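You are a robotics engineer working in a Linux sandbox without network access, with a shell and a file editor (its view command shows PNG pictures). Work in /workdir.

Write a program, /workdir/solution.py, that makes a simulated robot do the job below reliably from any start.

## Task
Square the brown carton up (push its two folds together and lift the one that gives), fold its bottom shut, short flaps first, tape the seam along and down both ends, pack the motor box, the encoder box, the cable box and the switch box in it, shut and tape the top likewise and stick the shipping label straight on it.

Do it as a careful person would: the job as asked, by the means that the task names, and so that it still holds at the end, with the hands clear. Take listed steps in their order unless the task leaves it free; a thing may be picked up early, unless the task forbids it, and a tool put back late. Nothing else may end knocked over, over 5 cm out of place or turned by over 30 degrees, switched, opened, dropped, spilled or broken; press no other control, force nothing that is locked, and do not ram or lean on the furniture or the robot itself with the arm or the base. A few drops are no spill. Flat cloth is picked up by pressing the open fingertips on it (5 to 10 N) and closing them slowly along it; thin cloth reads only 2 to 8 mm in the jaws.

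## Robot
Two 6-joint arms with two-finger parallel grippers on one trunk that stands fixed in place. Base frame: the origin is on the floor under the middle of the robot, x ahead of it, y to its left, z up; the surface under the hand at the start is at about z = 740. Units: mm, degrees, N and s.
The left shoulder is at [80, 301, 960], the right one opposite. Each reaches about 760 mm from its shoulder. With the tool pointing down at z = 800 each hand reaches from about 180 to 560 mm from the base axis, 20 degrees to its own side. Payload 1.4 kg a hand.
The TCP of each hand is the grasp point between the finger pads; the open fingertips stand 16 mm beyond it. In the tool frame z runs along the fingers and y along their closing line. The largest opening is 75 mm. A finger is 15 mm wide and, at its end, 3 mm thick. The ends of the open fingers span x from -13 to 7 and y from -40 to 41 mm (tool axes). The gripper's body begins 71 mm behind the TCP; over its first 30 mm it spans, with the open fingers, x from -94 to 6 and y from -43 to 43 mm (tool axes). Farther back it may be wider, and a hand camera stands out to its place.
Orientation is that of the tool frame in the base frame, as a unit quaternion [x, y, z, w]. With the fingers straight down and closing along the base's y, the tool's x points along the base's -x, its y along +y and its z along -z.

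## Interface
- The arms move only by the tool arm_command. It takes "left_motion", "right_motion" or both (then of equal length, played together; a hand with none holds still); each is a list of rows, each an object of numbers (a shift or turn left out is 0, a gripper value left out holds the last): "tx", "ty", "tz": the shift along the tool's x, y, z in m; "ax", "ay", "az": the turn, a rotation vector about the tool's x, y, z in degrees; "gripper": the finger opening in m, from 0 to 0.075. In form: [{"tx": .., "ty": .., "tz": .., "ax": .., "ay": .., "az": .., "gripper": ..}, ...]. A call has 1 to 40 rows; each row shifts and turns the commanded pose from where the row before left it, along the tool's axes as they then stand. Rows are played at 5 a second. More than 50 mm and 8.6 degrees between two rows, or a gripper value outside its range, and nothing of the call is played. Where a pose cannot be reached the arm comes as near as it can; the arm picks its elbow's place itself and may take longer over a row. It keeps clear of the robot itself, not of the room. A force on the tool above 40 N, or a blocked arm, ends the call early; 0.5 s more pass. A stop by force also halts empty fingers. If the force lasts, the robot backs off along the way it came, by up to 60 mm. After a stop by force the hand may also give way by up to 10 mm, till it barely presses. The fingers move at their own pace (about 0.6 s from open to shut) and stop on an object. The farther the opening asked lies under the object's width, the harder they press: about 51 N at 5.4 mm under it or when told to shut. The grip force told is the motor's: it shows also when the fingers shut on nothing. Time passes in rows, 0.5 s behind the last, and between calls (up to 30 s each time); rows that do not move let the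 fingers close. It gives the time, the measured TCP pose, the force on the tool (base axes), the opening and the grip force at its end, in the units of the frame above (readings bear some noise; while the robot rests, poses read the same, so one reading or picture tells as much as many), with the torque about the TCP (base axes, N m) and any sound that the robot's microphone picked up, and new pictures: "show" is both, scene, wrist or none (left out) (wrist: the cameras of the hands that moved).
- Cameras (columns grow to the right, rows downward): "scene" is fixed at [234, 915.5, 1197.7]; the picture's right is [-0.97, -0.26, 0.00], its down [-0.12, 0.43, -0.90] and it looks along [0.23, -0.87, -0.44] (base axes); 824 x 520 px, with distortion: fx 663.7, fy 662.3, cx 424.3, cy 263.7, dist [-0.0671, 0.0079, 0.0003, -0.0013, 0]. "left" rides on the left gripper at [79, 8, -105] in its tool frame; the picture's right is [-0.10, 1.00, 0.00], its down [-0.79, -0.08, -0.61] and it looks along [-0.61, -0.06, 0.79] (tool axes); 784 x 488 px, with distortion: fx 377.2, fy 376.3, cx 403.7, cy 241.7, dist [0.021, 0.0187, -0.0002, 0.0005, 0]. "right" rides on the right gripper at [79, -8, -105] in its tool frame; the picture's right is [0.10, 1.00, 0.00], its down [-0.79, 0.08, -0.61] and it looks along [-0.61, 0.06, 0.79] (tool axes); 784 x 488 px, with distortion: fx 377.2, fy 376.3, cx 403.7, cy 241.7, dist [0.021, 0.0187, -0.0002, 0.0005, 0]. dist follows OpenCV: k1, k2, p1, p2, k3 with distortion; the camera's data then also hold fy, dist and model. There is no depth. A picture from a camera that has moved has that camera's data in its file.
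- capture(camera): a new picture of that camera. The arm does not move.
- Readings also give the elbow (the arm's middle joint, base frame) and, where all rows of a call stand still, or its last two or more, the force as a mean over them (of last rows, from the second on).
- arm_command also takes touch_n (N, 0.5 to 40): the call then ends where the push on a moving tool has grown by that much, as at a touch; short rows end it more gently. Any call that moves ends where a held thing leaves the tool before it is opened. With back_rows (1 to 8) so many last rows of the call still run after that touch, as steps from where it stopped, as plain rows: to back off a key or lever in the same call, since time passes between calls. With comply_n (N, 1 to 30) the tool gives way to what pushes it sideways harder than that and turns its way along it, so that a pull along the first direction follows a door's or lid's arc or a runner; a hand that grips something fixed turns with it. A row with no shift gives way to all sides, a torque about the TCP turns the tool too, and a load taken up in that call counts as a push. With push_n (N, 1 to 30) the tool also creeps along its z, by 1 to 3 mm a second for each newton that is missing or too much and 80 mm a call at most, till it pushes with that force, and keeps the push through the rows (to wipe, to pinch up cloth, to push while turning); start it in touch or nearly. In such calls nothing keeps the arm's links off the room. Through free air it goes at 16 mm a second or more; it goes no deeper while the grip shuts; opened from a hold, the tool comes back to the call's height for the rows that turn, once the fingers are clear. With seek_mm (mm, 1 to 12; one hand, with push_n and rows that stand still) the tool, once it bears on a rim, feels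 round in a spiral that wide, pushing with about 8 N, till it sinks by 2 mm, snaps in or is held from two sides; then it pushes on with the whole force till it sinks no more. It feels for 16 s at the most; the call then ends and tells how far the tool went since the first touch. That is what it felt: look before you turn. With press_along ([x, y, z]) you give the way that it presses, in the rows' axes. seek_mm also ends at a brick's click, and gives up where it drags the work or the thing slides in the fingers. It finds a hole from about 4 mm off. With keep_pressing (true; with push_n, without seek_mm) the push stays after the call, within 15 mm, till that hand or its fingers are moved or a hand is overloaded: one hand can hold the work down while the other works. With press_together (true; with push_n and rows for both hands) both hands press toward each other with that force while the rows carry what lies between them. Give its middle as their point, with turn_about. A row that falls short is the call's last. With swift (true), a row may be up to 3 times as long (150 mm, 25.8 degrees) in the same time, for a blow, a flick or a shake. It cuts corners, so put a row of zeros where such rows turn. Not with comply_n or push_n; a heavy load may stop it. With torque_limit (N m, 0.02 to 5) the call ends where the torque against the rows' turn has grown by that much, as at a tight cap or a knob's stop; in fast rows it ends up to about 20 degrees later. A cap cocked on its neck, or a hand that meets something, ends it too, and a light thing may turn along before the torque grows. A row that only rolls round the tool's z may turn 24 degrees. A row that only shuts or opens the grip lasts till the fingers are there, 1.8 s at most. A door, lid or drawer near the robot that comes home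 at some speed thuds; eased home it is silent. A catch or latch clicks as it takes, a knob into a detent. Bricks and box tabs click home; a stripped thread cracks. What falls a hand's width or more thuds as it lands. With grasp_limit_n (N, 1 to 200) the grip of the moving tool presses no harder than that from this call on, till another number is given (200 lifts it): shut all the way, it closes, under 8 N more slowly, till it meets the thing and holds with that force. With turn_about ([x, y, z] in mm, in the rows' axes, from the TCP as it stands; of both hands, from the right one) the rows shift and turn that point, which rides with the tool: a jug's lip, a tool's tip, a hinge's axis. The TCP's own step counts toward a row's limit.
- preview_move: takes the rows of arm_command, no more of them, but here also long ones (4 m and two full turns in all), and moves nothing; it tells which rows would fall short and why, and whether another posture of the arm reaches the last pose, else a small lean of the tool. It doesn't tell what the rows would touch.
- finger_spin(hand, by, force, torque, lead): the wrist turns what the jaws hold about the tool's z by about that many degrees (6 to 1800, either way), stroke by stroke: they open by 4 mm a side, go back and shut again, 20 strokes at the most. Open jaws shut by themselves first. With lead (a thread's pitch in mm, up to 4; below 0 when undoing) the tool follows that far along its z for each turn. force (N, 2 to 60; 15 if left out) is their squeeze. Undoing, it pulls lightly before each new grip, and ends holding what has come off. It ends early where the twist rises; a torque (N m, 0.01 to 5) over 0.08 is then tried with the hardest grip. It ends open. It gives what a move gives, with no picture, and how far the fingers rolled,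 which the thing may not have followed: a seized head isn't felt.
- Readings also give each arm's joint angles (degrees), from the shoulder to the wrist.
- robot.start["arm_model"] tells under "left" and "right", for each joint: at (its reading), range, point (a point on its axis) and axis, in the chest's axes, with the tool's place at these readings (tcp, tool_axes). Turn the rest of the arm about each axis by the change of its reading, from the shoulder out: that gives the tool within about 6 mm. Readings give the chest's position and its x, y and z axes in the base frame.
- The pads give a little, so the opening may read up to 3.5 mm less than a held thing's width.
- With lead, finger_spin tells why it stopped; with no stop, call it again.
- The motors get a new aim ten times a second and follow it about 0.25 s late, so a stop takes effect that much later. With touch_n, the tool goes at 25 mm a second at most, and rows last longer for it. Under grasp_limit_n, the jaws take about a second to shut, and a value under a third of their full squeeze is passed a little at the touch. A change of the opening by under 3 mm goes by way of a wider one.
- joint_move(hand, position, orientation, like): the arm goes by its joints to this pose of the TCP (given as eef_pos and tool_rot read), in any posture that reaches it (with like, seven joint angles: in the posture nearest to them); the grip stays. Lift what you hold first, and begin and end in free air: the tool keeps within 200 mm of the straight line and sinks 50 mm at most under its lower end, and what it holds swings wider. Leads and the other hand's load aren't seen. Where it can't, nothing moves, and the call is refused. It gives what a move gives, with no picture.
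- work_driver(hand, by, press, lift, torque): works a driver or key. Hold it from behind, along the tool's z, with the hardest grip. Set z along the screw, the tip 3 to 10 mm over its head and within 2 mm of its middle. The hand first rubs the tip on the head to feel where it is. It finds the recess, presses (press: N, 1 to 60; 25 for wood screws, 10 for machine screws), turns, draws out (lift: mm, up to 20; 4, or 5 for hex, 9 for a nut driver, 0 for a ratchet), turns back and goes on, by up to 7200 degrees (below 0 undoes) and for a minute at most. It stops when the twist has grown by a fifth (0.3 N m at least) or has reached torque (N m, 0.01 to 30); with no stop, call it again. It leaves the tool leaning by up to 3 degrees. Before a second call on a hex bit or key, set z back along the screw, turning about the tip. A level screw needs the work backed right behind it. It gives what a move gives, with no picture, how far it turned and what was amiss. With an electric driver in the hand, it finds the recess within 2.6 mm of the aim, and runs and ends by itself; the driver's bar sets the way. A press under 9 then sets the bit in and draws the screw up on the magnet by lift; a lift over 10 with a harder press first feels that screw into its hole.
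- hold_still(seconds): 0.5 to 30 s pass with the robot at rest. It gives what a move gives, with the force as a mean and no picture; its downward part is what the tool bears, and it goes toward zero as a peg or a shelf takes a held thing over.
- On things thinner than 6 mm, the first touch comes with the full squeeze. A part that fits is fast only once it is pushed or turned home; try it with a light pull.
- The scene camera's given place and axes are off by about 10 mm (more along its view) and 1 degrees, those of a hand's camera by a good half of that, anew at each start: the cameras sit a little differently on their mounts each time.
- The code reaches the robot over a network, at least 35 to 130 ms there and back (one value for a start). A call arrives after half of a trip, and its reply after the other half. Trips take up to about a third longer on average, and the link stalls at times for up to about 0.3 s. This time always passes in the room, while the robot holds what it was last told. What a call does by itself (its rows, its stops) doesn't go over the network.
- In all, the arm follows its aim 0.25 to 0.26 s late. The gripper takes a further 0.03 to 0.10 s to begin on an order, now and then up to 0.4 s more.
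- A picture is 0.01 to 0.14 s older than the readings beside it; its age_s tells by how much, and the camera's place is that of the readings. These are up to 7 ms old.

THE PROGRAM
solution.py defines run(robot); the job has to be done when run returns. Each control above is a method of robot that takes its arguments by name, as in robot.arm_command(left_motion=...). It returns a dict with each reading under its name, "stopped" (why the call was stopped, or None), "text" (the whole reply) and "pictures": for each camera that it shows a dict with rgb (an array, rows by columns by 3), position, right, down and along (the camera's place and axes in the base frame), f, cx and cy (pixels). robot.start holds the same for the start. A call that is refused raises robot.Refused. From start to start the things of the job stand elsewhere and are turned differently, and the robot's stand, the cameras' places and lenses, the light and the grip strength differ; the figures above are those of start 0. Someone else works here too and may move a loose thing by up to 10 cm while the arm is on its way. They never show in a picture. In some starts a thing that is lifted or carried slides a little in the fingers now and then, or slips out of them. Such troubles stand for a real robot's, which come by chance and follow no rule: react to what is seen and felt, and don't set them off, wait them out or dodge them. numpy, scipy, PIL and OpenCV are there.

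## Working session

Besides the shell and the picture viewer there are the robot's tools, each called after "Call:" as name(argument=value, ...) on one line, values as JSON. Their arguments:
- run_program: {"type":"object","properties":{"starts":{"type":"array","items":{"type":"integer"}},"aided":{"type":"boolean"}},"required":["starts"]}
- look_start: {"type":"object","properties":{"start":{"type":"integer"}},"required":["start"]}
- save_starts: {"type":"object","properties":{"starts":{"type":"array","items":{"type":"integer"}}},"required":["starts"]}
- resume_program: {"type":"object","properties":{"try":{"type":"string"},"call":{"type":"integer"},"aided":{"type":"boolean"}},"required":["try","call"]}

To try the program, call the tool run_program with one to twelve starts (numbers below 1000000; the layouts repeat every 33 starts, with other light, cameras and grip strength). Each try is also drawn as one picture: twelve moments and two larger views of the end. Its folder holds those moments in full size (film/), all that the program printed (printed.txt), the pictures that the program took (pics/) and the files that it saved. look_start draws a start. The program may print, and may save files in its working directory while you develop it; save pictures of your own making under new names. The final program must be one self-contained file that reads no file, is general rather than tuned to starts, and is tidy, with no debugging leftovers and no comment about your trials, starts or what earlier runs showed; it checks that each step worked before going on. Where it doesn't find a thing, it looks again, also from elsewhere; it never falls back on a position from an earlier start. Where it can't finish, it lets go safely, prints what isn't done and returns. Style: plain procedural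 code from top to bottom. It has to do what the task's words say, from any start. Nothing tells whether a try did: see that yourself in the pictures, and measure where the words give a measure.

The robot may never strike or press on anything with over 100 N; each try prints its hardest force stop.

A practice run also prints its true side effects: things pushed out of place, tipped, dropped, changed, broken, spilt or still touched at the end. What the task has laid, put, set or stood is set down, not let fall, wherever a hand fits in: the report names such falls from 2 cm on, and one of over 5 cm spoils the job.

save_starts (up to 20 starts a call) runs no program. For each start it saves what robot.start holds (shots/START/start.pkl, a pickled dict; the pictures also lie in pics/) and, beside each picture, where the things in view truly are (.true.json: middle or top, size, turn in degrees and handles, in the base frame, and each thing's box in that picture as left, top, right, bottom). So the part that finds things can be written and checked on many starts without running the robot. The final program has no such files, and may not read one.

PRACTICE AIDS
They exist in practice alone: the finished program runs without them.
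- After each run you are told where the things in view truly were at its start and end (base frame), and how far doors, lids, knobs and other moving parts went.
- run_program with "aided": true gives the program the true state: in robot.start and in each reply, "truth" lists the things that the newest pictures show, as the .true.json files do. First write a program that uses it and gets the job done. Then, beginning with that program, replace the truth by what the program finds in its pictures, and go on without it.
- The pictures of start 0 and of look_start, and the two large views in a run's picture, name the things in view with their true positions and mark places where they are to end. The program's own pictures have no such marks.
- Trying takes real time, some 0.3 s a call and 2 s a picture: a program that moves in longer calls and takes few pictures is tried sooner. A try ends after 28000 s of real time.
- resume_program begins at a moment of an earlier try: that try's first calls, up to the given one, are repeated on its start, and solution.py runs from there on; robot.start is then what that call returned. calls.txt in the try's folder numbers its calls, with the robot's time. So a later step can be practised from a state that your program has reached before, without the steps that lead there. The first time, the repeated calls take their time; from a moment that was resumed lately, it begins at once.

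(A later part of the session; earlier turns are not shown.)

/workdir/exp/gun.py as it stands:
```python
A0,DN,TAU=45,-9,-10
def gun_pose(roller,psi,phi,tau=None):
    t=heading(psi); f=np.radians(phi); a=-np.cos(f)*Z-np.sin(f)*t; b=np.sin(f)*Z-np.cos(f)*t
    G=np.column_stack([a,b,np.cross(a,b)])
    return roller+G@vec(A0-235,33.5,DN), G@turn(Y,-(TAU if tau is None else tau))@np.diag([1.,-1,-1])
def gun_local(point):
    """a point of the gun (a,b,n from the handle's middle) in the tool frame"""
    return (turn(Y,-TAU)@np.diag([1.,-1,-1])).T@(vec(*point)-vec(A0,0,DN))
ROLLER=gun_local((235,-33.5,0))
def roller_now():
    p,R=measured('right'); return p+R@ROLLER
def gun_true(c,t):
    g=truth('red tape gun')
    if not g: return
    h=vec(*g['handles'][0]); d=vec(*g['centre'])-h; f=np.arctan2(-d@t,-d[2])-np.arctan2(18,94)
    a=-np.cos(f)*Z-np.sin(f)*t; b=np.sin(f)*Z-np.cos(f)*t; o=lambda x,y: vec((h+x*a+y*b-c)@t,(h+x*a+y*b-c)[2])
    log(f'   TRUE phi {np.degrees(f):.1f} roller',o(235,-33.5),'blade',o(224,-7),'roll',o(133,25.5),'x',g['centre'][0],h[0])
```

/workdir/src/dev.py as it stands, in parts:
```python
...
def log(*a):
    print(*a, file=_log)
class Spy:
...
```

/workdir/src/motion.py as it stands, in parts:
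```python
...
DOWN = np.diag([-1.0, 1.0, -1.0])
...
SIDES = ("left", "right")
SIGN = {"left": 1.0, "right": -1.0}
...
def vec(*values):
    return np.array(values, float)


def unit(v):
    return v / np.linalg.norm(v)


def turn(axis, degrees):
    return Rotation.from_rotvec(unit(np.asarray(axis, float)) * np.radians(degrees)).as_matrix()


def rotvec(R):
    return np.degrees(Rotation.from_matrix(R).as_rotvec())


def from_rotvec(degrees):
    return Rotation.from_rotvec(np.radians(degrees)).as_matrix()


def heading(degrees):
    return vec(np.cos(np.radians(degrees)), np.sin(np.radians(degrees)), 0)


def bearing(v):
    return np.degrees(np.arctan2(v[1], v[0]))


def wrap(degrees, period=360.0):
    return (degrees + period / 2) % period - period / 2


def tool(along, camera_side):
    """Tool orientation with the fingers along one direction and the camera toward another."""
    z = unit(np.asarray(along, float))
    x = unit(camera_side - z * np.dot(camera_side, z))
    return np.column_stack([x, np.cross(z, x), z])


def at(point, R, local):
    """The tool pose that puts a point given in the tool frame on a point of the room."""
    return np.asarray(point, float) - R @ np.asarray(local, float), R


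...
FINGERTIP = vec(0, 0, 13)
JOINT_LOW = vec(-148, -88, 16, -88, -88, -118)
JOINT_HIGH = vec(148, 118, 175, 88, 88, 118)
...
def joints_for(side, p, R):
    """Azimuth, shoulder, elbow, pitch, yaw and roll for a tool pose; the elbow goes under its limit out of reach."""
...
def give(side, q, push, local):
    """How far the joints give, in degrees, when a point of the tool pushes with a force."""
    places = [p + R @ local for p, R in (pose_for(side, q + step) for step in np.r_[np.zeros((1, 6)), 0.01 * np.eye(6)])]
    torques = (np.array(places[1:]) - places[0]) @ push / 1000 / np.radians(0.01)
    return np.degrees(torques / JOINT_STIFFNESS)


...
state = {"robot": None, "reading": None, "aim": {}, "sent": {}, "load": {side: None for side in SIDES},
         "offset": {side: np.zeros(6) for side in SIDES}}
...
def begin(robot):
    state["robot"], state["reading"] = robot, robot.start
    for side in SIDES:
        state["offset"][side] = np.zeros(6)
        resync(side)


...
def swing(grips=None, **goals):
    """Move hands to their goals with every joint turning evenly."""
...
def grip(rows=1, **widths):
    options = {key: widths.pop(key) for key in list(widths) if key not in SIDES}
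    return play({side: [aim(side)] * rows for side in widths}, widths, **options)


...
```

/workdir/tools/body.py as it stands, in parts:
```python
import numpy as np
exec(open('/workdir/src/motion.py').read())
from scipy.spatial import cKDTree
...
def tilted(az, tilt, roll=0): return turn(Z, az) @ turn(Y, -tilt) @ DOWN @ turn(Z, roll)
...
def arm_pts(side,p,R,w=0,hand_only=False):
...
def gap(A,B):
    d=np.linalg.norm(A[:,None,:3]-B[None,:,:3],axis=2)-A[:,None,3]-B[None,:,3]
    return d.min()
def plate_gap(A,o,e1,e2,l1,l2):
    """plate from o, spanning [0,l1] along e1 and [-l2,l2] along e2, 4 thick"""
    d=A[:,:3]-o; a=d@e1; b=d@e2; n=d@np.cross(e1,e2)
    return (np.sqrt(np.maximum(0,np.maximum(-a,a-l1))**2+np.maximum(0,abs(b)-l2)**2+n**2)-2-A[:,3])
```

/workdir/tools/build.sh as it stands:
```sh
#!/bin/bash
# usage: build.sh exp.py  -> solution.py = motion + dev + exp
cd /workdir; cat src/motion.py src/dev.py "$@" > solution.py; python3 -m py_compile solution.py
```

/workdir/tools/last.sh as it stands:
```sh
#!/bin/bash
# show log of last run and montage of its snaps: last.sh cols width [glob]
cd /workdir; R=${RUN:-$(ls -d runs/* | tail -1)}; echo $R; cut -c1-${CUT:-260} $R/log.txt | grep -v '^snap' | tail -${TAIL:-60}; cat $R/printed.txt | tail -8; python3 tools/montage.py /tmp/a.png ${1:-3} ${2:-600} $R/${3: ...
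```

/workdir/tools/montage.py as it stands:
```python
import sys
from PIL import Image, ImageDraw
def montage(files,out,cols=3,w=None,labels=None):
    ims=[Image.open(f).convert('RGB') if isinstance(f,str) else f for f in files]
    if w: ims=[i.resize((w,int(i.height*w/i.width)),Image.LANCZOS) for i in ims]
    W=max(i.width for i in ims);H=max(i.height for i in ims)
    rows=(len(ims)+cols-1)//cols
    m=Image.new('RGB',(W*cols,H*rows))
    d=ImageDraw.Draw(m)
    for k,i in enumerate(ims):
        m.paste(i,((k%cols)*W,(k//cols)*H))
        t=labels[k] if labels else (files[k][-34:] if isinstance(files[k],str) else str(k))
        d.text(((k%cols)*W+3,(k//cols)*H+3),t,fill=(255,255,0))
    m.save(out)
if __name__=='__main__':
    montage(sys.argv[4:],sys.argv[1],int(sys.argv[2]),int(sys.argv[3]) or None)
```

Call:
resume_program(try="039_start4", call=125, aided=true)

```text
start 4: the program crashed; ended at 157 s after 0 calls; force stops 0; side effects: tape gun is still touched; picture: runs/047_start4/film.png
truly, at the start (base frame, mm): brown carton middle [430.0, 105.0, 742.0], turned -90.0 degrees; motor box middle [492.0, 329.0, 760.0], turned -51.0 degrees; brown carton inside top [385.0, 105.0, 828.0], turned -90.0 degrees; encoder box middle [512.0, 459.0, 757.0], turned -89.0 degrees; cable box middle [634.0, 184.0, 754.0], turned -118.0 degrees; switch box middle [625.0, 440.0, 755.0], turned 146.0 degrees; shipping label middle [625.0, -335.0, 815.0], turned -90.0 degrees; tennis ball middle [360.0, 500.0, 777.0], turned -90.0 degrees; brown carton back bottom flap middle [336.0, -65.0, 752.0], turned to 0.0 degrees (shut 90.0, open 0.0); brown carton right bottom flap middle [340.0, -100.0, 745.0], turned to -0.0 degrees (shut 90.0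, open 0.0); white dish middle [360.0, 500.0, 751.0], turned -90.0 degrees; brown carton back wall middle [430.0, -65.0, 752.0], turned to 178.0 degrees (shut 90.0, open 0.0); brown carton front bottom flap middle [336.0, 105.0, 742.0], turned to 0.0 degrees (shut 90.0, open 0.0); brown carton right wall middle [430.0, -100.0, 745.0], turned to 2.0 degrees (shut 90.0, open 0.0); blue shorts middle [26.0, 643.0, 766.0], its own corners (two of the hem, then the upper outer ends) [[76.0, 628.0, 741.0], [-6.0, 598.0, 741.0], [-17.0, 655.0, 761.0], [-9.0, 674.0, 741.0]], the middle of its top edge [-56.0, 623.0, 759.0], 28% lying open; brown carton left bottom flap middle [340.0, 140.0, 749.0], turned to 0.0 degrees (shut 90.0, open 0.0)
truly, at the end (base frame, mm): brown carton middle [298.0, 4.0, 876.0], turned -92.0 degrees; motor box middle [492.0, 329.0, 760.0], turned -51.0 degrees; brown carton inside top [385.0, 1.0, 921.0], turned -92.0 degrees; cable box middle [634.0, 184.0, 754.0], turned -118.0 degrees; switch box middle [625.0, 440.0, 755.0], turned 146.0 degrees; shipping label middle [625.0, -335.0, 815.0], turned -90.0 degrees; red tape gun middle [383.0, 203.0, 1064.0], turned -86.0 degrees; brown carton left wall middle [389.0, 119.0, 876.0], turned to 87.8 degrees (shut 90.0, open 0.0); brown carton left top flap middle [389.0, 119.0, 787.0], turned to -0.0 degrees (shut 90.0, open 0.0); brown carton left bottom flap middle [386.0, 76.0, 922.0], turned to 91.5 degrees (shut 90.0, open 0.0); tennis ball middle [360.0, 500.0, 777.0], turned -90.0 degrees; white dish middle [360.0, 500.0, 751.0], turned -90.0 degrees; brown carton front bottom flap middle [341.0, 2.0, 927.0], turned to 90.3 degrees (shut 90.0, open 0.0); brown carton front top flap middle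 [298.0, 4.0, 783.0], turned to 0.2 degrees (shut 90.0, open 0.0); brown carton back bottom flap middle [428.0, -7.0, 927.0], turned to 90.2 degrees (shut 90.0, open 0.0); brown carton back wall middle [471.0, -8.0, 876.0], turned to 92.2 degrees (shut 90.0, open 0.0)
truly, parts that move: brown carton back bottom flap turns from 90 (shut) to 0 (open) degrees: 0 at the start, 0 to 90.2 on the way, 90.2 at the end; brown carton right bottom flap turns from 90 (shut) to 0 (open) degrees: -0 at the start, -0 to -0 on the way, -0 at the end; brown carton back wall turns from 90 (shut) to 0 (open) degrees: 178 at the start, 92.2 to 178 on the way, 92.2 at the end; brown carton front bottom flap turns from 90 (shut) to 0 (open) degrees: 0 at the start, 0 to 90.3 on the way, 90.3 at the end; brown carton right wall turns from 90 (shut) to 0 (open) degrees: 2 at the start, 2 to 2 on the way, 2 at the end; brown carton left bottom flap turns from 90 (shut) to 0 (open) degrees: 0 at the start, 0 to 91.5 on the way, 91.5 at the end; brown carton left wall turns from 90 (shut) to 0 (open) degrees: 87.8 at the start, 87.8 to 87.8 on the way, 87.8 at the end; brown carton left top flap turns from 90 (shut) to 0 (open) degrees: -0 at the start, -0 to -0 on the way, -0 at the end
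Traceback (most recent call last):
  File "solution.py", line 376, in run
    go('in',(156,-5,55,f),(152,-20,60,f),(136,-20,62,f),cams=('left',))
    ~~^^^^^^^^^^^^^^^^^^^^^^^^^^^^^^^^^^^^^^^^^^^^^^^^^^^^^^^^^^^^^^^^^
  File "solution.py", line 373, in go
    move(right=[P(*x) for x in w],speed=60,**k); log('   roller',roller_now()-c,'F',force('right'))
                ~^^^^
  File "solution.py", line 371, in P
    def P(s,z,phi,f=(0,0)): return pressing('right',gun_pose(c+s*t+z*Z,88,phi),f[0]*t+f[1]*Z,ROLLER)
                                   ~~~~~~~~^^^^^^^^^^^^^^^^^^^^^^^^^^^^^^^^^^^^^^^^^^^^^^^^^^^^^^^^^
  File "solution.py", line 118, in pressing
    check_reach(side, [pose])
    ~~~~~~~~~~~^^^^^^^^^^^^^^
  File "solution.py", line 175, in check_reach
    raise Failed(f"the {side} hand cannot reach {np.round(p)}")
<run_path>.Failed: the right hand cannot reach [ 405.  290. 1061.]
```

```bash
cd /workdir; CUT=200 tools/last.sh 3 520
```

```text
runs/047_start4
resumed /workdir/runs/039_start4/states.pkl 125
    def P(s,z,phi,f=(0,0)): return pressing('right',gun_pose(c+s*t+z*Z,88,phi),f[0]*t+f[1]*Z,ROLLER)
                                   ~~~~~~~~^^^^^^^^^^^^^^^^^^^^^^^^^^^^^^^^^^^^^^^^^^^^^^^^^^^^^^^^^
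  File "solution.py", line 118, in pressing
    check_reach(side, [pose])
    ~~~~~~~~~~~^^^^^^^^^^^^^^
  File "solution.py", line 175, in check_reach
    raise Failed(f"the {side} hand cannot reach {np.round(p)}")
<run_path>.Failed: the right hand cannot reach [ 405.  290. 1061.]Traceback (most recent call last):
  File "/workdir/tools/montage.py", line 16, in <module>
    montage(sys.argv[4:],sys.argv[1],int(sys.argv[2]),int(sys.argv[3]) or None)
    ~~~~~~~^^^^^^^^^^^^^^^^^^^^^^^^^^^^^^^^^^^^^^^^^^^^^^^^^^^^^^^^^^^^^^^^^^^^
  File "/workdir/tools/montage.py", line 4, in montage
    ims=[Image.open(f).convert('RGB') if isinstance(f,str) else f for f in files]
         ~~~~~~~~~~^^^
    fp = builtins.open(filename, "rb")
FileNotFoundError: [Errno 2] No such file or directory: 'runs/047_start4/s*.png'
```

View /tmp/a.png

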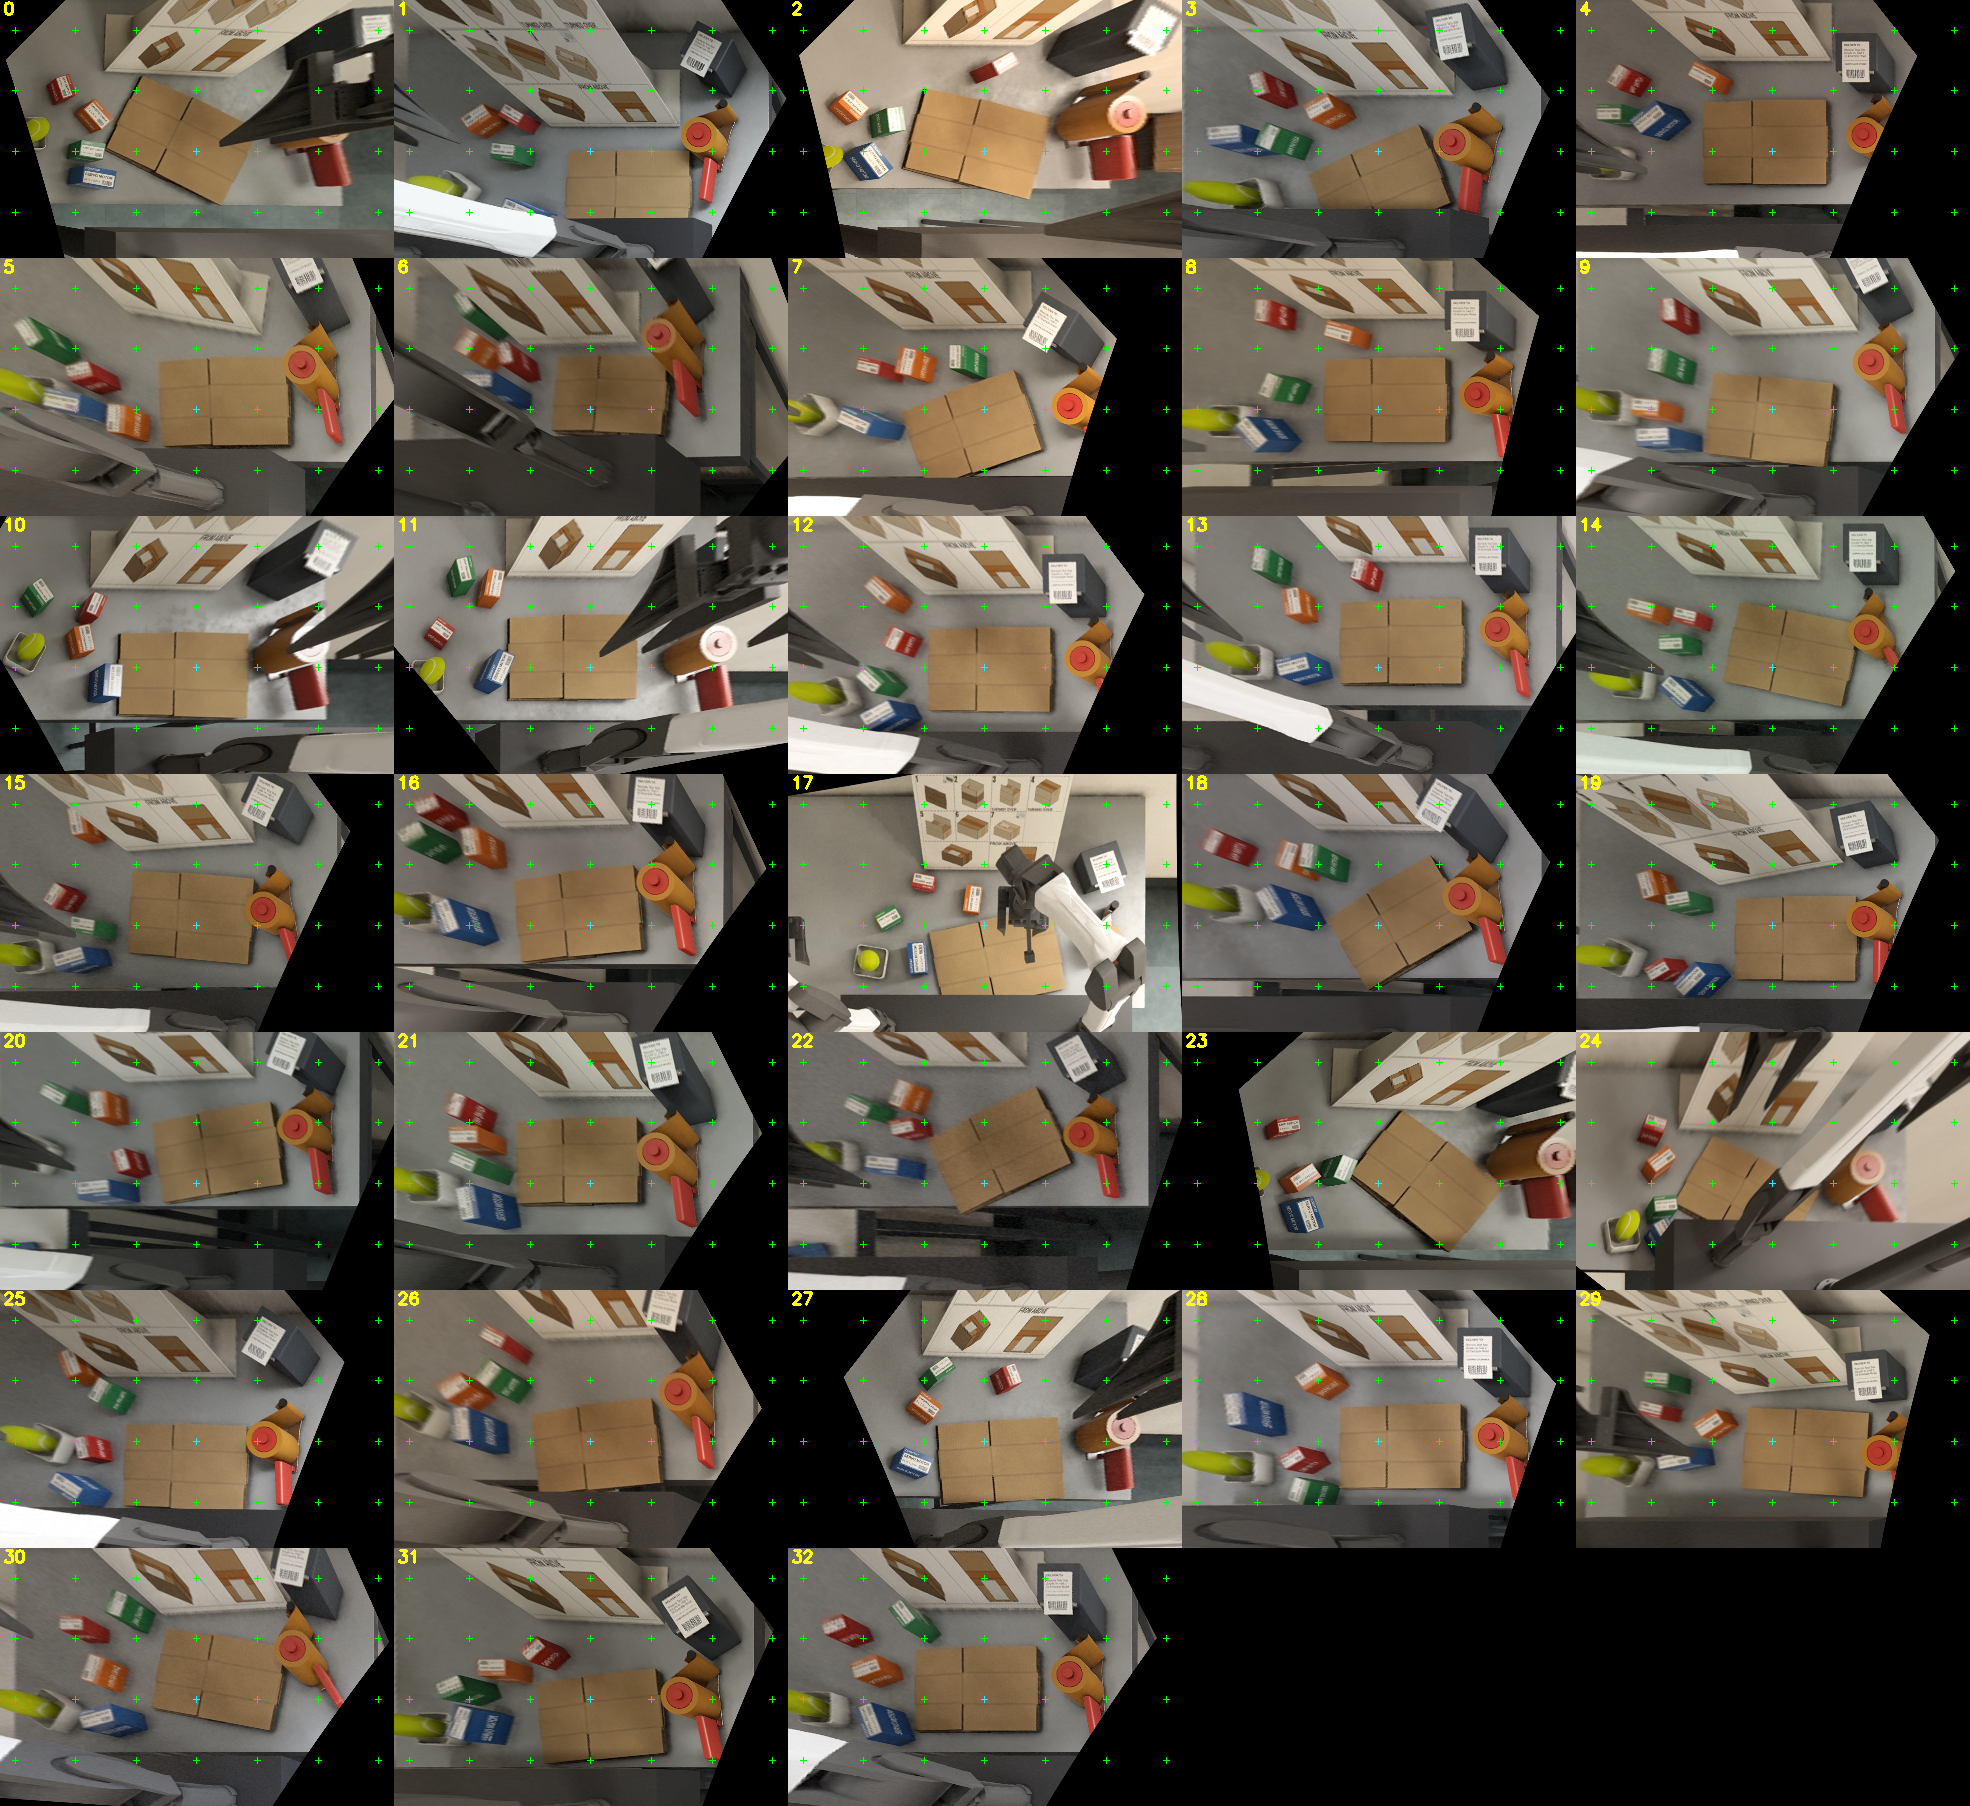

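```bash
cd /workdir; sed -i 's|cd /workdir; R=|cd /workdir; rm -f /tmp/a.png; R=|' tools/last.sh
python3 - <<'E'
import re
s=open('src/motion.py').read()
s=s.replace('''def turn(axis, degrees):
    return Rotation.from_rotvec(unit(np.asarray(axis, float)) * np.radians(degrees)).as_matrix()


def rotvec(R):
    return np.degrees(Rotation.from_matrix(R).as_rotvec())


def from_rotvec(degrees):
    return Rotation.from_rotvec(np.radians(degrees)).as_matrix()
''','''def from_rotvec(degrees):
    return cv2.Rodrigues(np.radians(degrees))[0]


def turn(axis, degrees):
    return from_rotvec(axis * degrees)


def rotvec(R):
    return np.degrees(Rotation.from_matrix(R).as_rotvec())


def cross(a, b):
    return vec(a[1] * b[2] - a[2] * b[1], a[2] * b[0] - a[0] * b[2], a[0] * b[1] - a[1] * b[0])
''').replace('np.cross(','cross(')
open('src/motion.py','w').write(s)
E
cat > tools/s_turn.py <<'E'
exec(open('/workdir/tools/body.py').read())
import itertools,sys
def hold(side,p,u,al,be,cam):
    n=u*SIGN[side]; fwd=cross(Z,u)
    z=n*np.cos(np.radians(al))+np.sin(np.radians(al))*(np.cos(np.radians(be))*fwd-np.sin(np.radians(be))*Z)
    loc=vec(7 if cam>0 else -13,0,14)
    return at(p-124*n,tool(z,n*cam),loc),n,loc
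def marg(side,P,f,loc):
    q=joints_for(side,*P); m0=min((q-JOINT_LOW).min(),(JOINT_HIGH-q).min())
    if m0<-5: return m0
    q=q+give(side,q,f,loc); return min(m0,(q-JOINT_LOW).min(),(JOINT_HIGH-q).min())
# wall-centre heights before / after, hold offset (fwd, up) before
def path(c,k,off):
    z0,z1={1:(829,876),2:(876,829),3:(829,795)}[k]
    o=[]
    for t in (0,.33,.66,1):
        a=np.radians(90*t); zc={1:740+89*np.cos(a)+136*np.sin(a),2:740+136*np.cos(a)+89*np.sin(a) if 0 else 740+max(55*np.cos(a),0)+89*np.sin(a)+81*np.cos(a),3:740+89*np.cos(a)+55*np.sin(a)}[k]+25*(0<t<1)
        o.append((c+vec(off[0]*np.cos(a)+off[1]*np.sin(a),0,zc-off[0]*np.sin(a)+off[1]*np.cos(a)),90*t))
    return o
for k,offs in ((1,((0,0),(0,30),(0,-30))),(2,((0,0),(-30,0),(30,0))),(3,((-30,0),(-30,35),(-30,-35)))):
  for off in offs:
    res=[]
    for al,b0,cam in itertools.product((22,28,34,40,46),(0,10,20,30,40,50),(1,-1)):
        if cam<0 and al>40: continue
        M={}
        for cx,cy in ((345,-15),(435,-15),(390,-45),(390,15)):
            M[cx,cy]=min(marg(s,P,6*n,loc) for s in SIDES for p,db in path(vec(cx,cy,0),k,off) for P,n,loc in [hold(s,p,heading(-90),al,b0+db,cam)])
        low=[]
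        for p,db in path(vec(390,0,0),k,off)[::3]:
            A=arm_pts('left',*hold('left',p,heading(-90),al,b0+db,cam)[0],75); A=A[A[:,1]>150]; low.append((A[:,2]-A[:,3]).min())
        res.append((min(min(M.values()),(min(low)-780)/2),al,b0,cam,np.array(list(M.values())).round(),np.array(low).round()))
    res.sort(key=lambda r:-r[0])
    for r in res[:3]: print(k,off,*r[1:])
E
time python3 tools/s_turn.py
```

```text
1 (0, 0) 40 30 1 [-1.  8.  8. 12.] [780. 835.]
1 (0, 0) 46 30 1 [-3.  5.  8. 10.] [785. 844.]
1 (0, 0) 34 30 1 [ 2. 10. 10. 14.] [774. 823.]
1 (0, 30) 28 30 1 [13.  6.  8. 15.] [797. 812.]
1 (0, 30) 22 30 1 [15.  8.  8. 15.] [791. 801.]
1 (0, 30) 34 30 1 [11.  4.  7. 13.] [804. 823.]
1 (0, -30) 40 40 -1 [ 0. -7. -2.  3.] [764. 846.]
1 (0, -30) 34 40 -1 [-2. -4. -1.  5.] [762. 836.]
1 (0, -30) 28 40 -1 [-2. -2. -0.  7.] [760. 824.]
2 (0, 0) 46 30 1 [ 8. 12. 14. 18.] [832. 797.]
2 (0, 0) 40 30 1 [11. 14. 15. 22.] [827. 788.]
2 (0, 0) 40 40 1 [14.  2.  7. 11.] [828. 784.]
2 (-30, 0) 34 30 1 [ 8. 13. 14. 19.] [821. 806.]
2 (-30, 0) 28 30 1 [11. 14. 14. 21.] [814. 795.]
2 (-30, 0) 40 30 1 [ 4. 10. 13. 15.] [827. 818.]
2 (30, 0) 40 30 -1 [ 6. 13. 16. 17.] [837. 773.]
2 (30, 0) 46 20 1 [ 1. 19. 10. 11.] [831. 772.]
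2 (30, 0) 40 40 -1 [12. -5.  4.  8.] [841. 769.]
3 (-30, 0) 40 40 1 [ 9.  2.  7. 12.] [781. 780.]
3 (-30, 0) 46 40 1 [ 5. -1.  5.  9.] [788. 788.]
3 (-30, 0) 28 40 -1 [-2. -2.  2.  9.] [790. 773.]
3 (-30, 35) 40 30 1 [ 3.  7. 11. 15.] [815. 784.]
3 (-30, 35) 46 30 1 [ 1.  4. 10. 11.] [820. 793.]
3 (-30, 35) 34 30 1 [ 5.  9. 11. 16.] [809. 772.]
3 (-30, -35) 34 50 -1 [ 4. -9. -3.  2.] [762. 786.]
3 (-30, -35) 46 50 1 [10. -5.  2.  5.] [757. 784.]
3 (-30, -35) 40 50 -1 [  2. -13.  -4.  -1.] [764. 790.]
real	0m10.755s
user	0m10.722s
sys	0m0.092s
```

```bash
cd /workdir; cat > tools/s_common.py <<'E'
exec(open('/workdir/tools/body.py').read())
import itertools,sys
def lim(q): return min((q-JOINT_LOW).min(),(JOINT_HIGH-q).min())
def marg(side,P,f=None,loc=FINGERTIP,load=None):
    q=joints_for(side,*P); m0=lim(q)
    if m0<-5 or f is None: return m0
    q2=q+give(side,q,f,loc)
    if load: q2=q2+give(side,q,*load)
    return min(m0,lim(q2))
def platform_gap(A):
    dx=np.maximum(A[:,0]-156,0); dz=np.maximum(A[:,2]-895,0); return (np.hypot(dx,dz)-A[:,3]).min()
E
cat > tools/s_flap.py <<'E'
exec(open('/workdir/tools/s_common.py').read())
for g,cy in ((-40,-40),(-45,-40),(-35,-30)):
  u=heading(g); v=cross(Z,u); ST=[vec(cx,cy,z) for cx in (350,435) for z in (927.5,845)]
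  def tipat(c,s,a,du,r,w=0):
    n=v*s; t=np.radians(a); out=-np.cos(t)*n+np.sin(t)*Z
    return c+du*u-86.5*n+r*(np.sin(t)*n+np.cos(t)*Z)+4*out+n*w/2,out
  res=[]
  for tl,daz in itertools.product((25,30,35,42,48),(-15,0,15)):
    R=tilted(g+daz,tl,0); m=[]
    for c in ST:
        m.append(min(marg('left',at(p,R,FINGERTIP),-f*out) for a,du,r,f in ((0,10,110,0),(0,10,45,6),(0,-45,66,2),(20,-45,66,8),(60,-45,66,8),(90,-45,66,20)) for p,out in [tipat(c,-1,a,du,r,44)]))
    res.append((min(m),tl,daz,np.round(m)))
  for r in sorted(res,key=lambda r:-r[0])[:4]: print(g,'left',r[1:])
  res=[]
  for tl,daz,ro in itertools.product((30,35,42,50),(60,75,90,105),(0,-45,45,90,-90)):
    R=tilted(g+daz,tl,ro); m=[]
    for c in ST:
        m.append(min(marg('right',at(p,R,FINGERTIP),-f*out-e*v) for a,du,r,f,e in ((0,10,60,2,0),(20,10,60,8,0),(60,10,60,8,0),(90,20,55,18,0),(90,20,55,18,-8)) for p,out in [tipat(c,1,a,du,r)]))
    c=ST[0]; A=arm_pts('right',*at(tipat(c,1,90,20,55)[0],R,FINGERTIP)); B=arm_pts('left',*at(tipat(c,-1,90,-45,66,44)[0],tilted(g,38,0),FINGERTIP),44)
    A0=arm_pts('right',*at(tipat(c,1,0,10,60)[0],R,FINGERTIP),0,True); A0=A0[np.linalg.norm(A0[:,:3]-tipat(c,1,0,10,60)[0],axis=1)>20]
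    res.append((min(m),tl,daz,ro,np.round(m),'gap',round(gap(A[::2],B[::2])),'flap',round(plate_gap(A0,c-86.5*v,Z,u,85,120).min()),'low',round((A[:,2]-A[:,3])[np.linalg.norm(A[:,:3]-tipat(c,1,90,20,55)[0],axis=1)>60].min()-c[2])))
  for r in [r for r in sorted(res,key=lambda r:-r[0]) if r[-3]>0 and r[-1]>15][:7]: print(g,'right',r[1:])
E
python3 tools/s_flap.py
cat > tools/s_tape.py <<'E'
exec(open('/workdir/tools/s_common.py').read()); exec(open('/workdir/exp/gun.py').read())
def gun_pts(r,psi,phi):
    t=heading(psi); f=np.radians(phi); a=-np.cos(f)*Z-np.sin(f)*t; b=np.sin(f)*Z-np.cos(f)*t; n=cross(a,b)
    L=[(x,0,0,16) for x in range(-55,70,15)]+[(133+42*np.cos(k),25.5+42*np.sin(k),z,12) for k in np.linspace(0,6.28,14) for z in (-15,15)]+[(x,y,z,12) for x,y in ((235,-33.5),(226,-17),(200,-20),(170,-25)) for z in (-18,18)]
    return np.array([(*(r+(x-235)*a+(y+33.5)*b+z*n),rad) for x,y,z,rad in L])
def path(c,psi):
    t=heading(psi)
    return [(c+s*t+z*Z,f,F) for s,z,f,F in ((-165,-60,0,(0,0)),(-136,-60,0,(5,0)),(-136,0,0,(3,0)),(-110,12,5,(0,-7)),(-20,12,10,(0,-7)),(40,12,25,(0,-7)),(110,12,38,(0,-6)),(155,10,46,(0,0)),(150,-15,52,(0,0)),(136,-15,54,(-4,0)),(136,-58,54,(-4,0)),(175,-30,45,(0,0)),(190,30,35,(0,0)))]
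for psi,cy in ((130,-50),(135,-40),(140,-40),(145,-30),(150,-30)):
  for TAU in (0,10,20):
    t=heading(psi); m=[];pg=[]
    for c in [vec(cx,cy,z) for cx in (350,390,435) for z in (930,848)]:
        m.append(min(marg('right',gun_pose(r,psi,f),F[0]*t+F[1]*Z,gun_local((235,-33.5,0)),(4.2*Z,gun_local((110,5,-3)))) for r,f,F in path(c,psi)))
        pg.append(min(min(platform_gap(gun_pts(r,psi,f)),platform_gap(arm_pts('right',*gun_pose(r,psi,f),22,True))) for r,f,F in path(c,psi)))
    print(psi,TAU,np.round(m),'platform',np.round(pg))
E
python3 tools/s_tape.py
```

```text
-40 left (42, 0, array([46., 40., 40., 54.]))
-40 left (42, 15, array([44., 43., 39., 56.]))
-40 left (48, 15, array([47., 37., 52., 49.]))
-40 left (42, -15, array([44., 39., 36., 55.]))
-45 left (42, 15, array([44., 42., 39., 55.]))
-45 left (42, 0, array([45., 39., 39., 54.]))
-45 left (48, 15, array([45., 35., 52., 47.]))
-45 left (48, -15, array([43., 33., 45., 49.]))
-35 left (42, 15, array([43., 43., 40., 55.]))
-35 left (42, 0, array([46., 39., 42., 52.]))
-35 left (48, 15, array([48., 38., 52., 49.]))
-35 left (42, -15, array([45., 37., 39., 52.]))
130 0 [30. 15. 33. 15. 32. 15.] platform [51. -7. 54.  0. 80. 14.]
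130 10 [21. 21. 27. 27. 33. 33.] platform [54. -4. 63.  0. 75. 14.]
130 20 [14. 14. 19. 19. 24. 24.] platform [54.  0. 73.  0. 82. 15.]
135 0 [31. 13. 31. 12. 30. 12.] platform [44. -7. 52. -2. 77.  3.]
135 10 [24. 24. 30. 30. 36. 31.] platform [44. -4. 63. -4. 73.  6.]
135 20 [16. 16. 21. 21. 27. 27.] platform [44.  0. 73.  0. 80.  9.]
140 0 [29.  9. 28.  8. 27.  7.] platform [35. -7. 51. -5. 74.  0.]
140 10 [27. 27. 33. 27. 38. 25.] platform [35. -4. 62. -4. 71.  4.]
140 20 [19. 19. 24. 24. 31. 31.] platform [35. -4. 69.  0. 79.  6.]
145 0 [28.  6. 27.  4. 26.  4.] platform [ 28. -11.  51.  -5.  72.   0.]
145 10 [30. 26. 36. 24. 35. 22.] platform [ 28. -11.  61.  -4.  70.   3.]
145 20 [22. 22. 28. 28. 35. 35.] platform [ 28. -11.  62.   0.  78.   4.]
150 0 [26.  1. 25. -0. 24. -1.] platform [ 22. -12.  51.  -5.  72.   0.]
150 10 [32. 22. 31. 19. 30. 17.] platform [ 22. -12.  57.  -4.  70.   3.]
150 20 [24. 24. 31. 31. 34. 34.] platform [ 22. -12.  57.   0.  78.   4.]
```

```bash
cd /workdir; cat > exp/e34.py <<'E'
def preview(side,poses):
    rows,(p,R)=[],state['sent'][side]
    for p2,R2 in poses:
        step=np.r_[R.T@(p2-p)/1000,rotvec(R.T@R2)]; rows.append(dict(zip(("tx","ty","tz","ax","ay","az"),map(float,step)))); p,R=p2,R2
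    return state['robot'].r.preview_move(**{side+'_motion':rows})['text']
def run(robot):
    global TAU
    begin(Spy(robot))
    swing(left=(vec(400,450,1000),DOWN),right=(vec(250,0,1000),DOWN),grips={'right':0,'left':0})
    for x in (120,150,165,180,200):
        log(x,preview('right',[(vec(x,0,z),turn(Z,180)@turn(Z,90)@DOWN) for z in range(1000,849,-5)])[:330])
    grip(right=22)
    TAU=20; c=vec(390,-40,848); t=heading(140)
    swing(right=gun_pose(c+12*Z,140,20))
    for cx in (350,390,435):
      for psi,TAU in ((125,10),(140,10),(140,20),(150,20),(150,30)):
        c=vec(cx,-40,848); t=heading(psi)
        W=[gun_pose(c+s*t+z*Z,psi,f) for s,z,f in [(0,12,20),(110,12,38),(150,10,46)]+[(136,z,52) for z in range(0,-101,-10)]]
        log(cx,psi,TAU,preview('right',W)[:260].replace('\n',' '))
E
tools/build.sh exp/gun.py exp/e34.py
```

```text
(no output)
```

Call:
run_program(starts=[17])

```text
start 17: the program ran to its end; ended at 8 s after 23 calls; force stops 0; side effects: none; picture: runs/048_start17/film.png
truly, at the start (base frame, mm): brown carton middle [270.0, 43.0, 742.0], turned -78.0 degrees; motor box middle [288.0, 220.0, 760.0], turned 5.0 degrees; brown carton inside top [226.0, 34.0, 828.0], turned -78.0 degrees; encoder box middle [421.0, 314.0, 757.0], turned -60.0 degrees; cable box middle [481.0, 41.0, 754.0], turned -8.0 degrees; switch box middle [537.0, 201.0, 755.0], turned 78.0 degrees; shipping label middle [546.0, -375.0, 815.0], turned -71.0 degrees; brown carton back wall middle [304.0, -124.0, 752.0], turned to 178.0 degrees (shut 90.0, open 0.0); brown carton back top flap middle [396.0, -105.0, 752.0], turned to 0.0 degrees (shut 90.0, open 0.0); brown carton back bottom flap middle [212.0, -143.0, 752.0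], turned to 0.0 degrees (shut 90.0, open 0.0); brown carton front top flap middle [362.0, 61.0, 742.0], turned to 0.0 degrees (shut 90.0, open 0.0); tennis ball middle [279.0, 375.0, 777.0], turned -99.0 degrees; brown carton left wall middle [263.0, 77.0, 749.0], turned to 2.0 degrees (shut 90.0, open 0.0); brown carton left top flap middle [351.0, 95.0, 749.0], turned to 0.0 degrees (shut 90.0, open 0.0); brown carton front bottom flap middle [178.0, 24.0, 742.0], turned to 0.0 degrees (shut 90.0, open 0.0); brown carton left bottom flap middle [175.0, 59.0, 749.0], turned to 0.0 degrees (shut 90.0, open 0.0)
truly, at the end (base frame, mm): brown carton middle [270.0, 43.0, 742.0], turned -78.0 degrees; motor box middle [288.0, 220.0, 760.0], turned 5.0 degrees; brown carton inside top [226.0, 34.0, 828.0], turned -78.0 degrees; encoder box middle [421.0, 314.0, 757.0], turned -60.0 degrees; cable box middle [481.0, 41.0, 754.0], turned -8.0 degrees; switch box middle [537.0, 201.0, 755.0], turned 78.0 degrees; shipping label middle [546.0, -375.0, 815.0], turned -71.0 degrees; tennis ball middle [279.0, 375.0, 777.0], turned -99.0 degrees; white dish middle [279.0, 375.0, 751.0], turned -99.0 degrees; brown carton back top flap middle [396.0, -105.0, 752.0], turned to 0.0 degrees (shut 90.0, open 0.0); brown carton front top flap middle [362.0, 61.0, 742.0], turned to 0.0 degrees (shut 90.0, open 0.0); brown carton left top flap middle [351.0, 95.0, 749.0], turned to 0.0 degrees (shut 90.0, open 0.0); brown carton back wall middle [304.0, -124.0, 752.0], turned to 178.0 degrees (shut 90.0, open 0.0); brown carton left wall middle [263.0, 77.0, 749.0], turned to 2.0 degrees (shut 90.0, open 0.0); brown carton back bottom flap middle [212.0, -143.0, 752.0], turned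 to 0.0 degrees (shut 90.0, open 0.0); brown carton front bottom flap middle [178.0, 24.0, 742.0], turned to 0.0 degrees (shut 90.0, open 0.0)
truly, parts that move: brown carton back wall turns from 90 (shut) to 0 (open) degrees: 178 at the start, 178 to 178 on the way, 178 at the end; brown carton back top flap turns from 90 (shut) to 0 (open) degrees: 0 at the start, 0 to 0 on the way, 0 at the end; brown carton back bottom flap turns from 90 (shut) to 0 (open) degrees: 0 at the start, 0 to 0 on the way, 0 at the end; brown carton front top flap turns from 90 (shut) to 0 (open) degrees: 0 at the start, 0 to 0 on the way, 0 at the end; brown carton left wall turns from 90 (shut) to 0 (open) degrees: 2 at the start, 2 to 2 on the way, 2 at the end; brown carton left top flap turns from 90 (shut) to 0 (open) degrees: 0 at the start, 0 to 0 on the way, 0 at the end; brown carton front bottom flap turns from 90 (shut) to 0 (open) degrees: 0 at the start, 0 to 0 on the way, 0 at the end; brown carton left bottom flap turns from 90 (shut) to 0 (open) degrees: 0 at the start, 0 to 0 on the way, 0 at the end
```

```bash
cd /workdir; cut -c1-340 $(ls -d runs/* | tail -1)/log.txt
```

```text
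   LOW MARGIN left -2.4 [ 400.  450. 1000.] [21.3 34.  55.6 90.4  0.  21.3]
   LOW MARGIN right 2.4 [ 250.    0. 1000.] [52.  25.  69.4 85.6  0.  52. ]
#1 t=1.4 rt=2  L[ 374.7  462.7 1004.9] e[-25.3  12.7   4.9] F[ 0.7 -0.5 -0.8] w0.0 R[252.7  -2.2 998.4] e[ 2.7 -2.2 -1.6] F[-2.2 -2.6 -1.3] w0.0 left hand out of reach, approached as far as the arm can: row 4 (row 4: joint 4 at its end (1 is at the shoulder); short by 22.0 mm and 1.0 degrees)
120 right hand would fall short: row 1, 2, 3, 4, 5, 6, 7, 8, 9, 10, 11, 12, 13, 14, 15, 16, 17, 18, 19, 20, 21, 22, 23, 24, 25, 26, 27, 28, 29, 30, 31 (row 1: joint 6 at its end (1 is at the shoulder); short by 52.0 mm and 35.0 degrees; no clear posture reaches the last pose from here)
150 right hand would fall short: row 1, 2, 3, 4, 5, 6, 7, 8, 9, 10, 11, 12, 13, 14, 15, 16, 17, 18, 19, 20, 21, 22, 23, 24, 25, 26, 27, 28, 29, 30, 31 (row 1: joint 6 at its end (1 is at the shoulder); short by 38.0 mm and 33.0 degrees; no clear posture reaches the last pose from here)
165 right hand would fall short: row 1, 2, 3, 4, 5, 6, 7, 8, 9, 10, 11, 12, 13, 14, 15, 16, 17, 18, 19, 20, 21, 22, 23, 24, 25, 26, 27, 28, 29, 30, 31 (row 1: joint 6 at its end (1 is at the shoulder); short by 31.0 mm and 32.0 degrees; no clear posture reaches the last pose from here)
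180 right hand would fall short: row 1, 2, 3, 4, 5, 6, 7, 8, 9, 10, 11, 12, 13, 14, 15, 16, 17, 18, 19, 20, 21, 22, 23, 24, 25, 26, 27, 28, 29, 30, 31 (row 1: joint 6 at its end (1 is at the shoulder); short by 25.0 mm and 30.0 degrees; no clear posture reaches the last pose from here)
200 right hand would fall short: row 1, 2, 3, 4, 5, 6, 7, 8, 9, 10, 11, 12, 13, 14, 15, 16, 17, 18, 19, 20, 21, 22, 23, 24, 25, 26, 27, 28, 29, 30, 31 (row 1: joint 6 at its end (1 is at the shoulder); short by 17.0 mm and 29.0 degrees; no clear posture reaches the last pose from here)
   LOW MARGIN right 2.5 [252.7  -2.2 998.4] [51.5 25.2 69.5 85.5  0.1 51.1]
#2 t=3.0 rt=6  R[252.5  -2.  999. ] e[-0.3  0.2  0.6] F[-0.7  0.9 -0.4] w22.1 
#3 t=6.5 rt=9  R[ 369.7   -9.9 1049.9] e[-0.4  1.7 -0.1] F[2.4 2.1 1.5] w22.1 
350 125 10 right hand would fall short: row 13, 14 (row 13: the arm would meet the robot's body; short by 8.0 mm and 0.0 degrees; no clear posture reaches the last pose from here; it does with the tool turned by [-7.0, 13.0, -2.0] degrees about the base axes)
350 140 10 right hand would fall short: row 3, 4, 5, 6, 7, 8, 9, 10, 11, 12, 13, 14 (row 3: the arm would meet the robot's body; short by 10.0 mm and 1.0 degrees; no clear posture reaches the last pose from here; it does with the tool turned by [-7.0, 10.0, 9.0] degrees 
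350 140 20 right hand would fall short: row 3, 4, 5, 6, 7, 8, 9, 10, 11, 12, 13, 14 (row 3: the arm would meet the robot's body; short by 19.0 mm and 2.0 degrees; no clear posture reaches the last pose from here; it does with the tool turned by [-7.0, 6.0, -12.0] degrees
350 150 20 right hand would fall short: row 3, 4, 5, 6, 7, 8, 9, 10, 11, 12, 13, 14 (row 3: the arm would meet the robot's body; short by 28.0 mm and 3.0 degrees; no clear posture reaches the last pose from here; it does with the tool turned by [-14.0, 20.0, 17.0] degree
350 150 30 right hand would fall short: row 3, 4, 5, 6, 7, 8, 9, 10, 11, 12, 13, 14 (row 3: the arm would meet the robot's body; short by 32.0 mm and 4.0 degrees; no clear posture reaches the last pose from here; it does with the tool turned by [-18.0, 23.0, -5.0] degree
390 125 10 right hand would fall short: row 13, 14 (row 13: the arm would meet the robot's body; short by 4.0 mm and 0.0 degrees; no clear posture reaches the last pose from here; it does with the tool turned by [-5.0, 8.0, -12.0] degrees about the base axes)
390 140 10 right hand would fall short: row 13, 14 (row 13: the arm would meet the robot's body; short by 8.0 mm and 0.0 degrees; no clear posture reaches the last pose from here; it does with the tool turned by [-7.0, 6.0, -12.0] degrees about the base axes)
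390 140 20 every row is in reach
390 150 20 every row is in reach
390 150 30 right hand would fall short: row 4, 5, 6, 7, 8, 9, 10, 11, 12, 13, 14 (row 4: the arm would meet the robot's body; short by 11.0 mm and 3.0 degrees; no clear posture reaches the last pose from here; it does with the tool turned by [-8.0, 5.0, -12.0] degrees ab
435 125 10 every row is in reach
435 140 10 every row is in reach
435 140 20 every row is in reach
435 150 20 every row is in reach
435 150 30 every row is in reach
```

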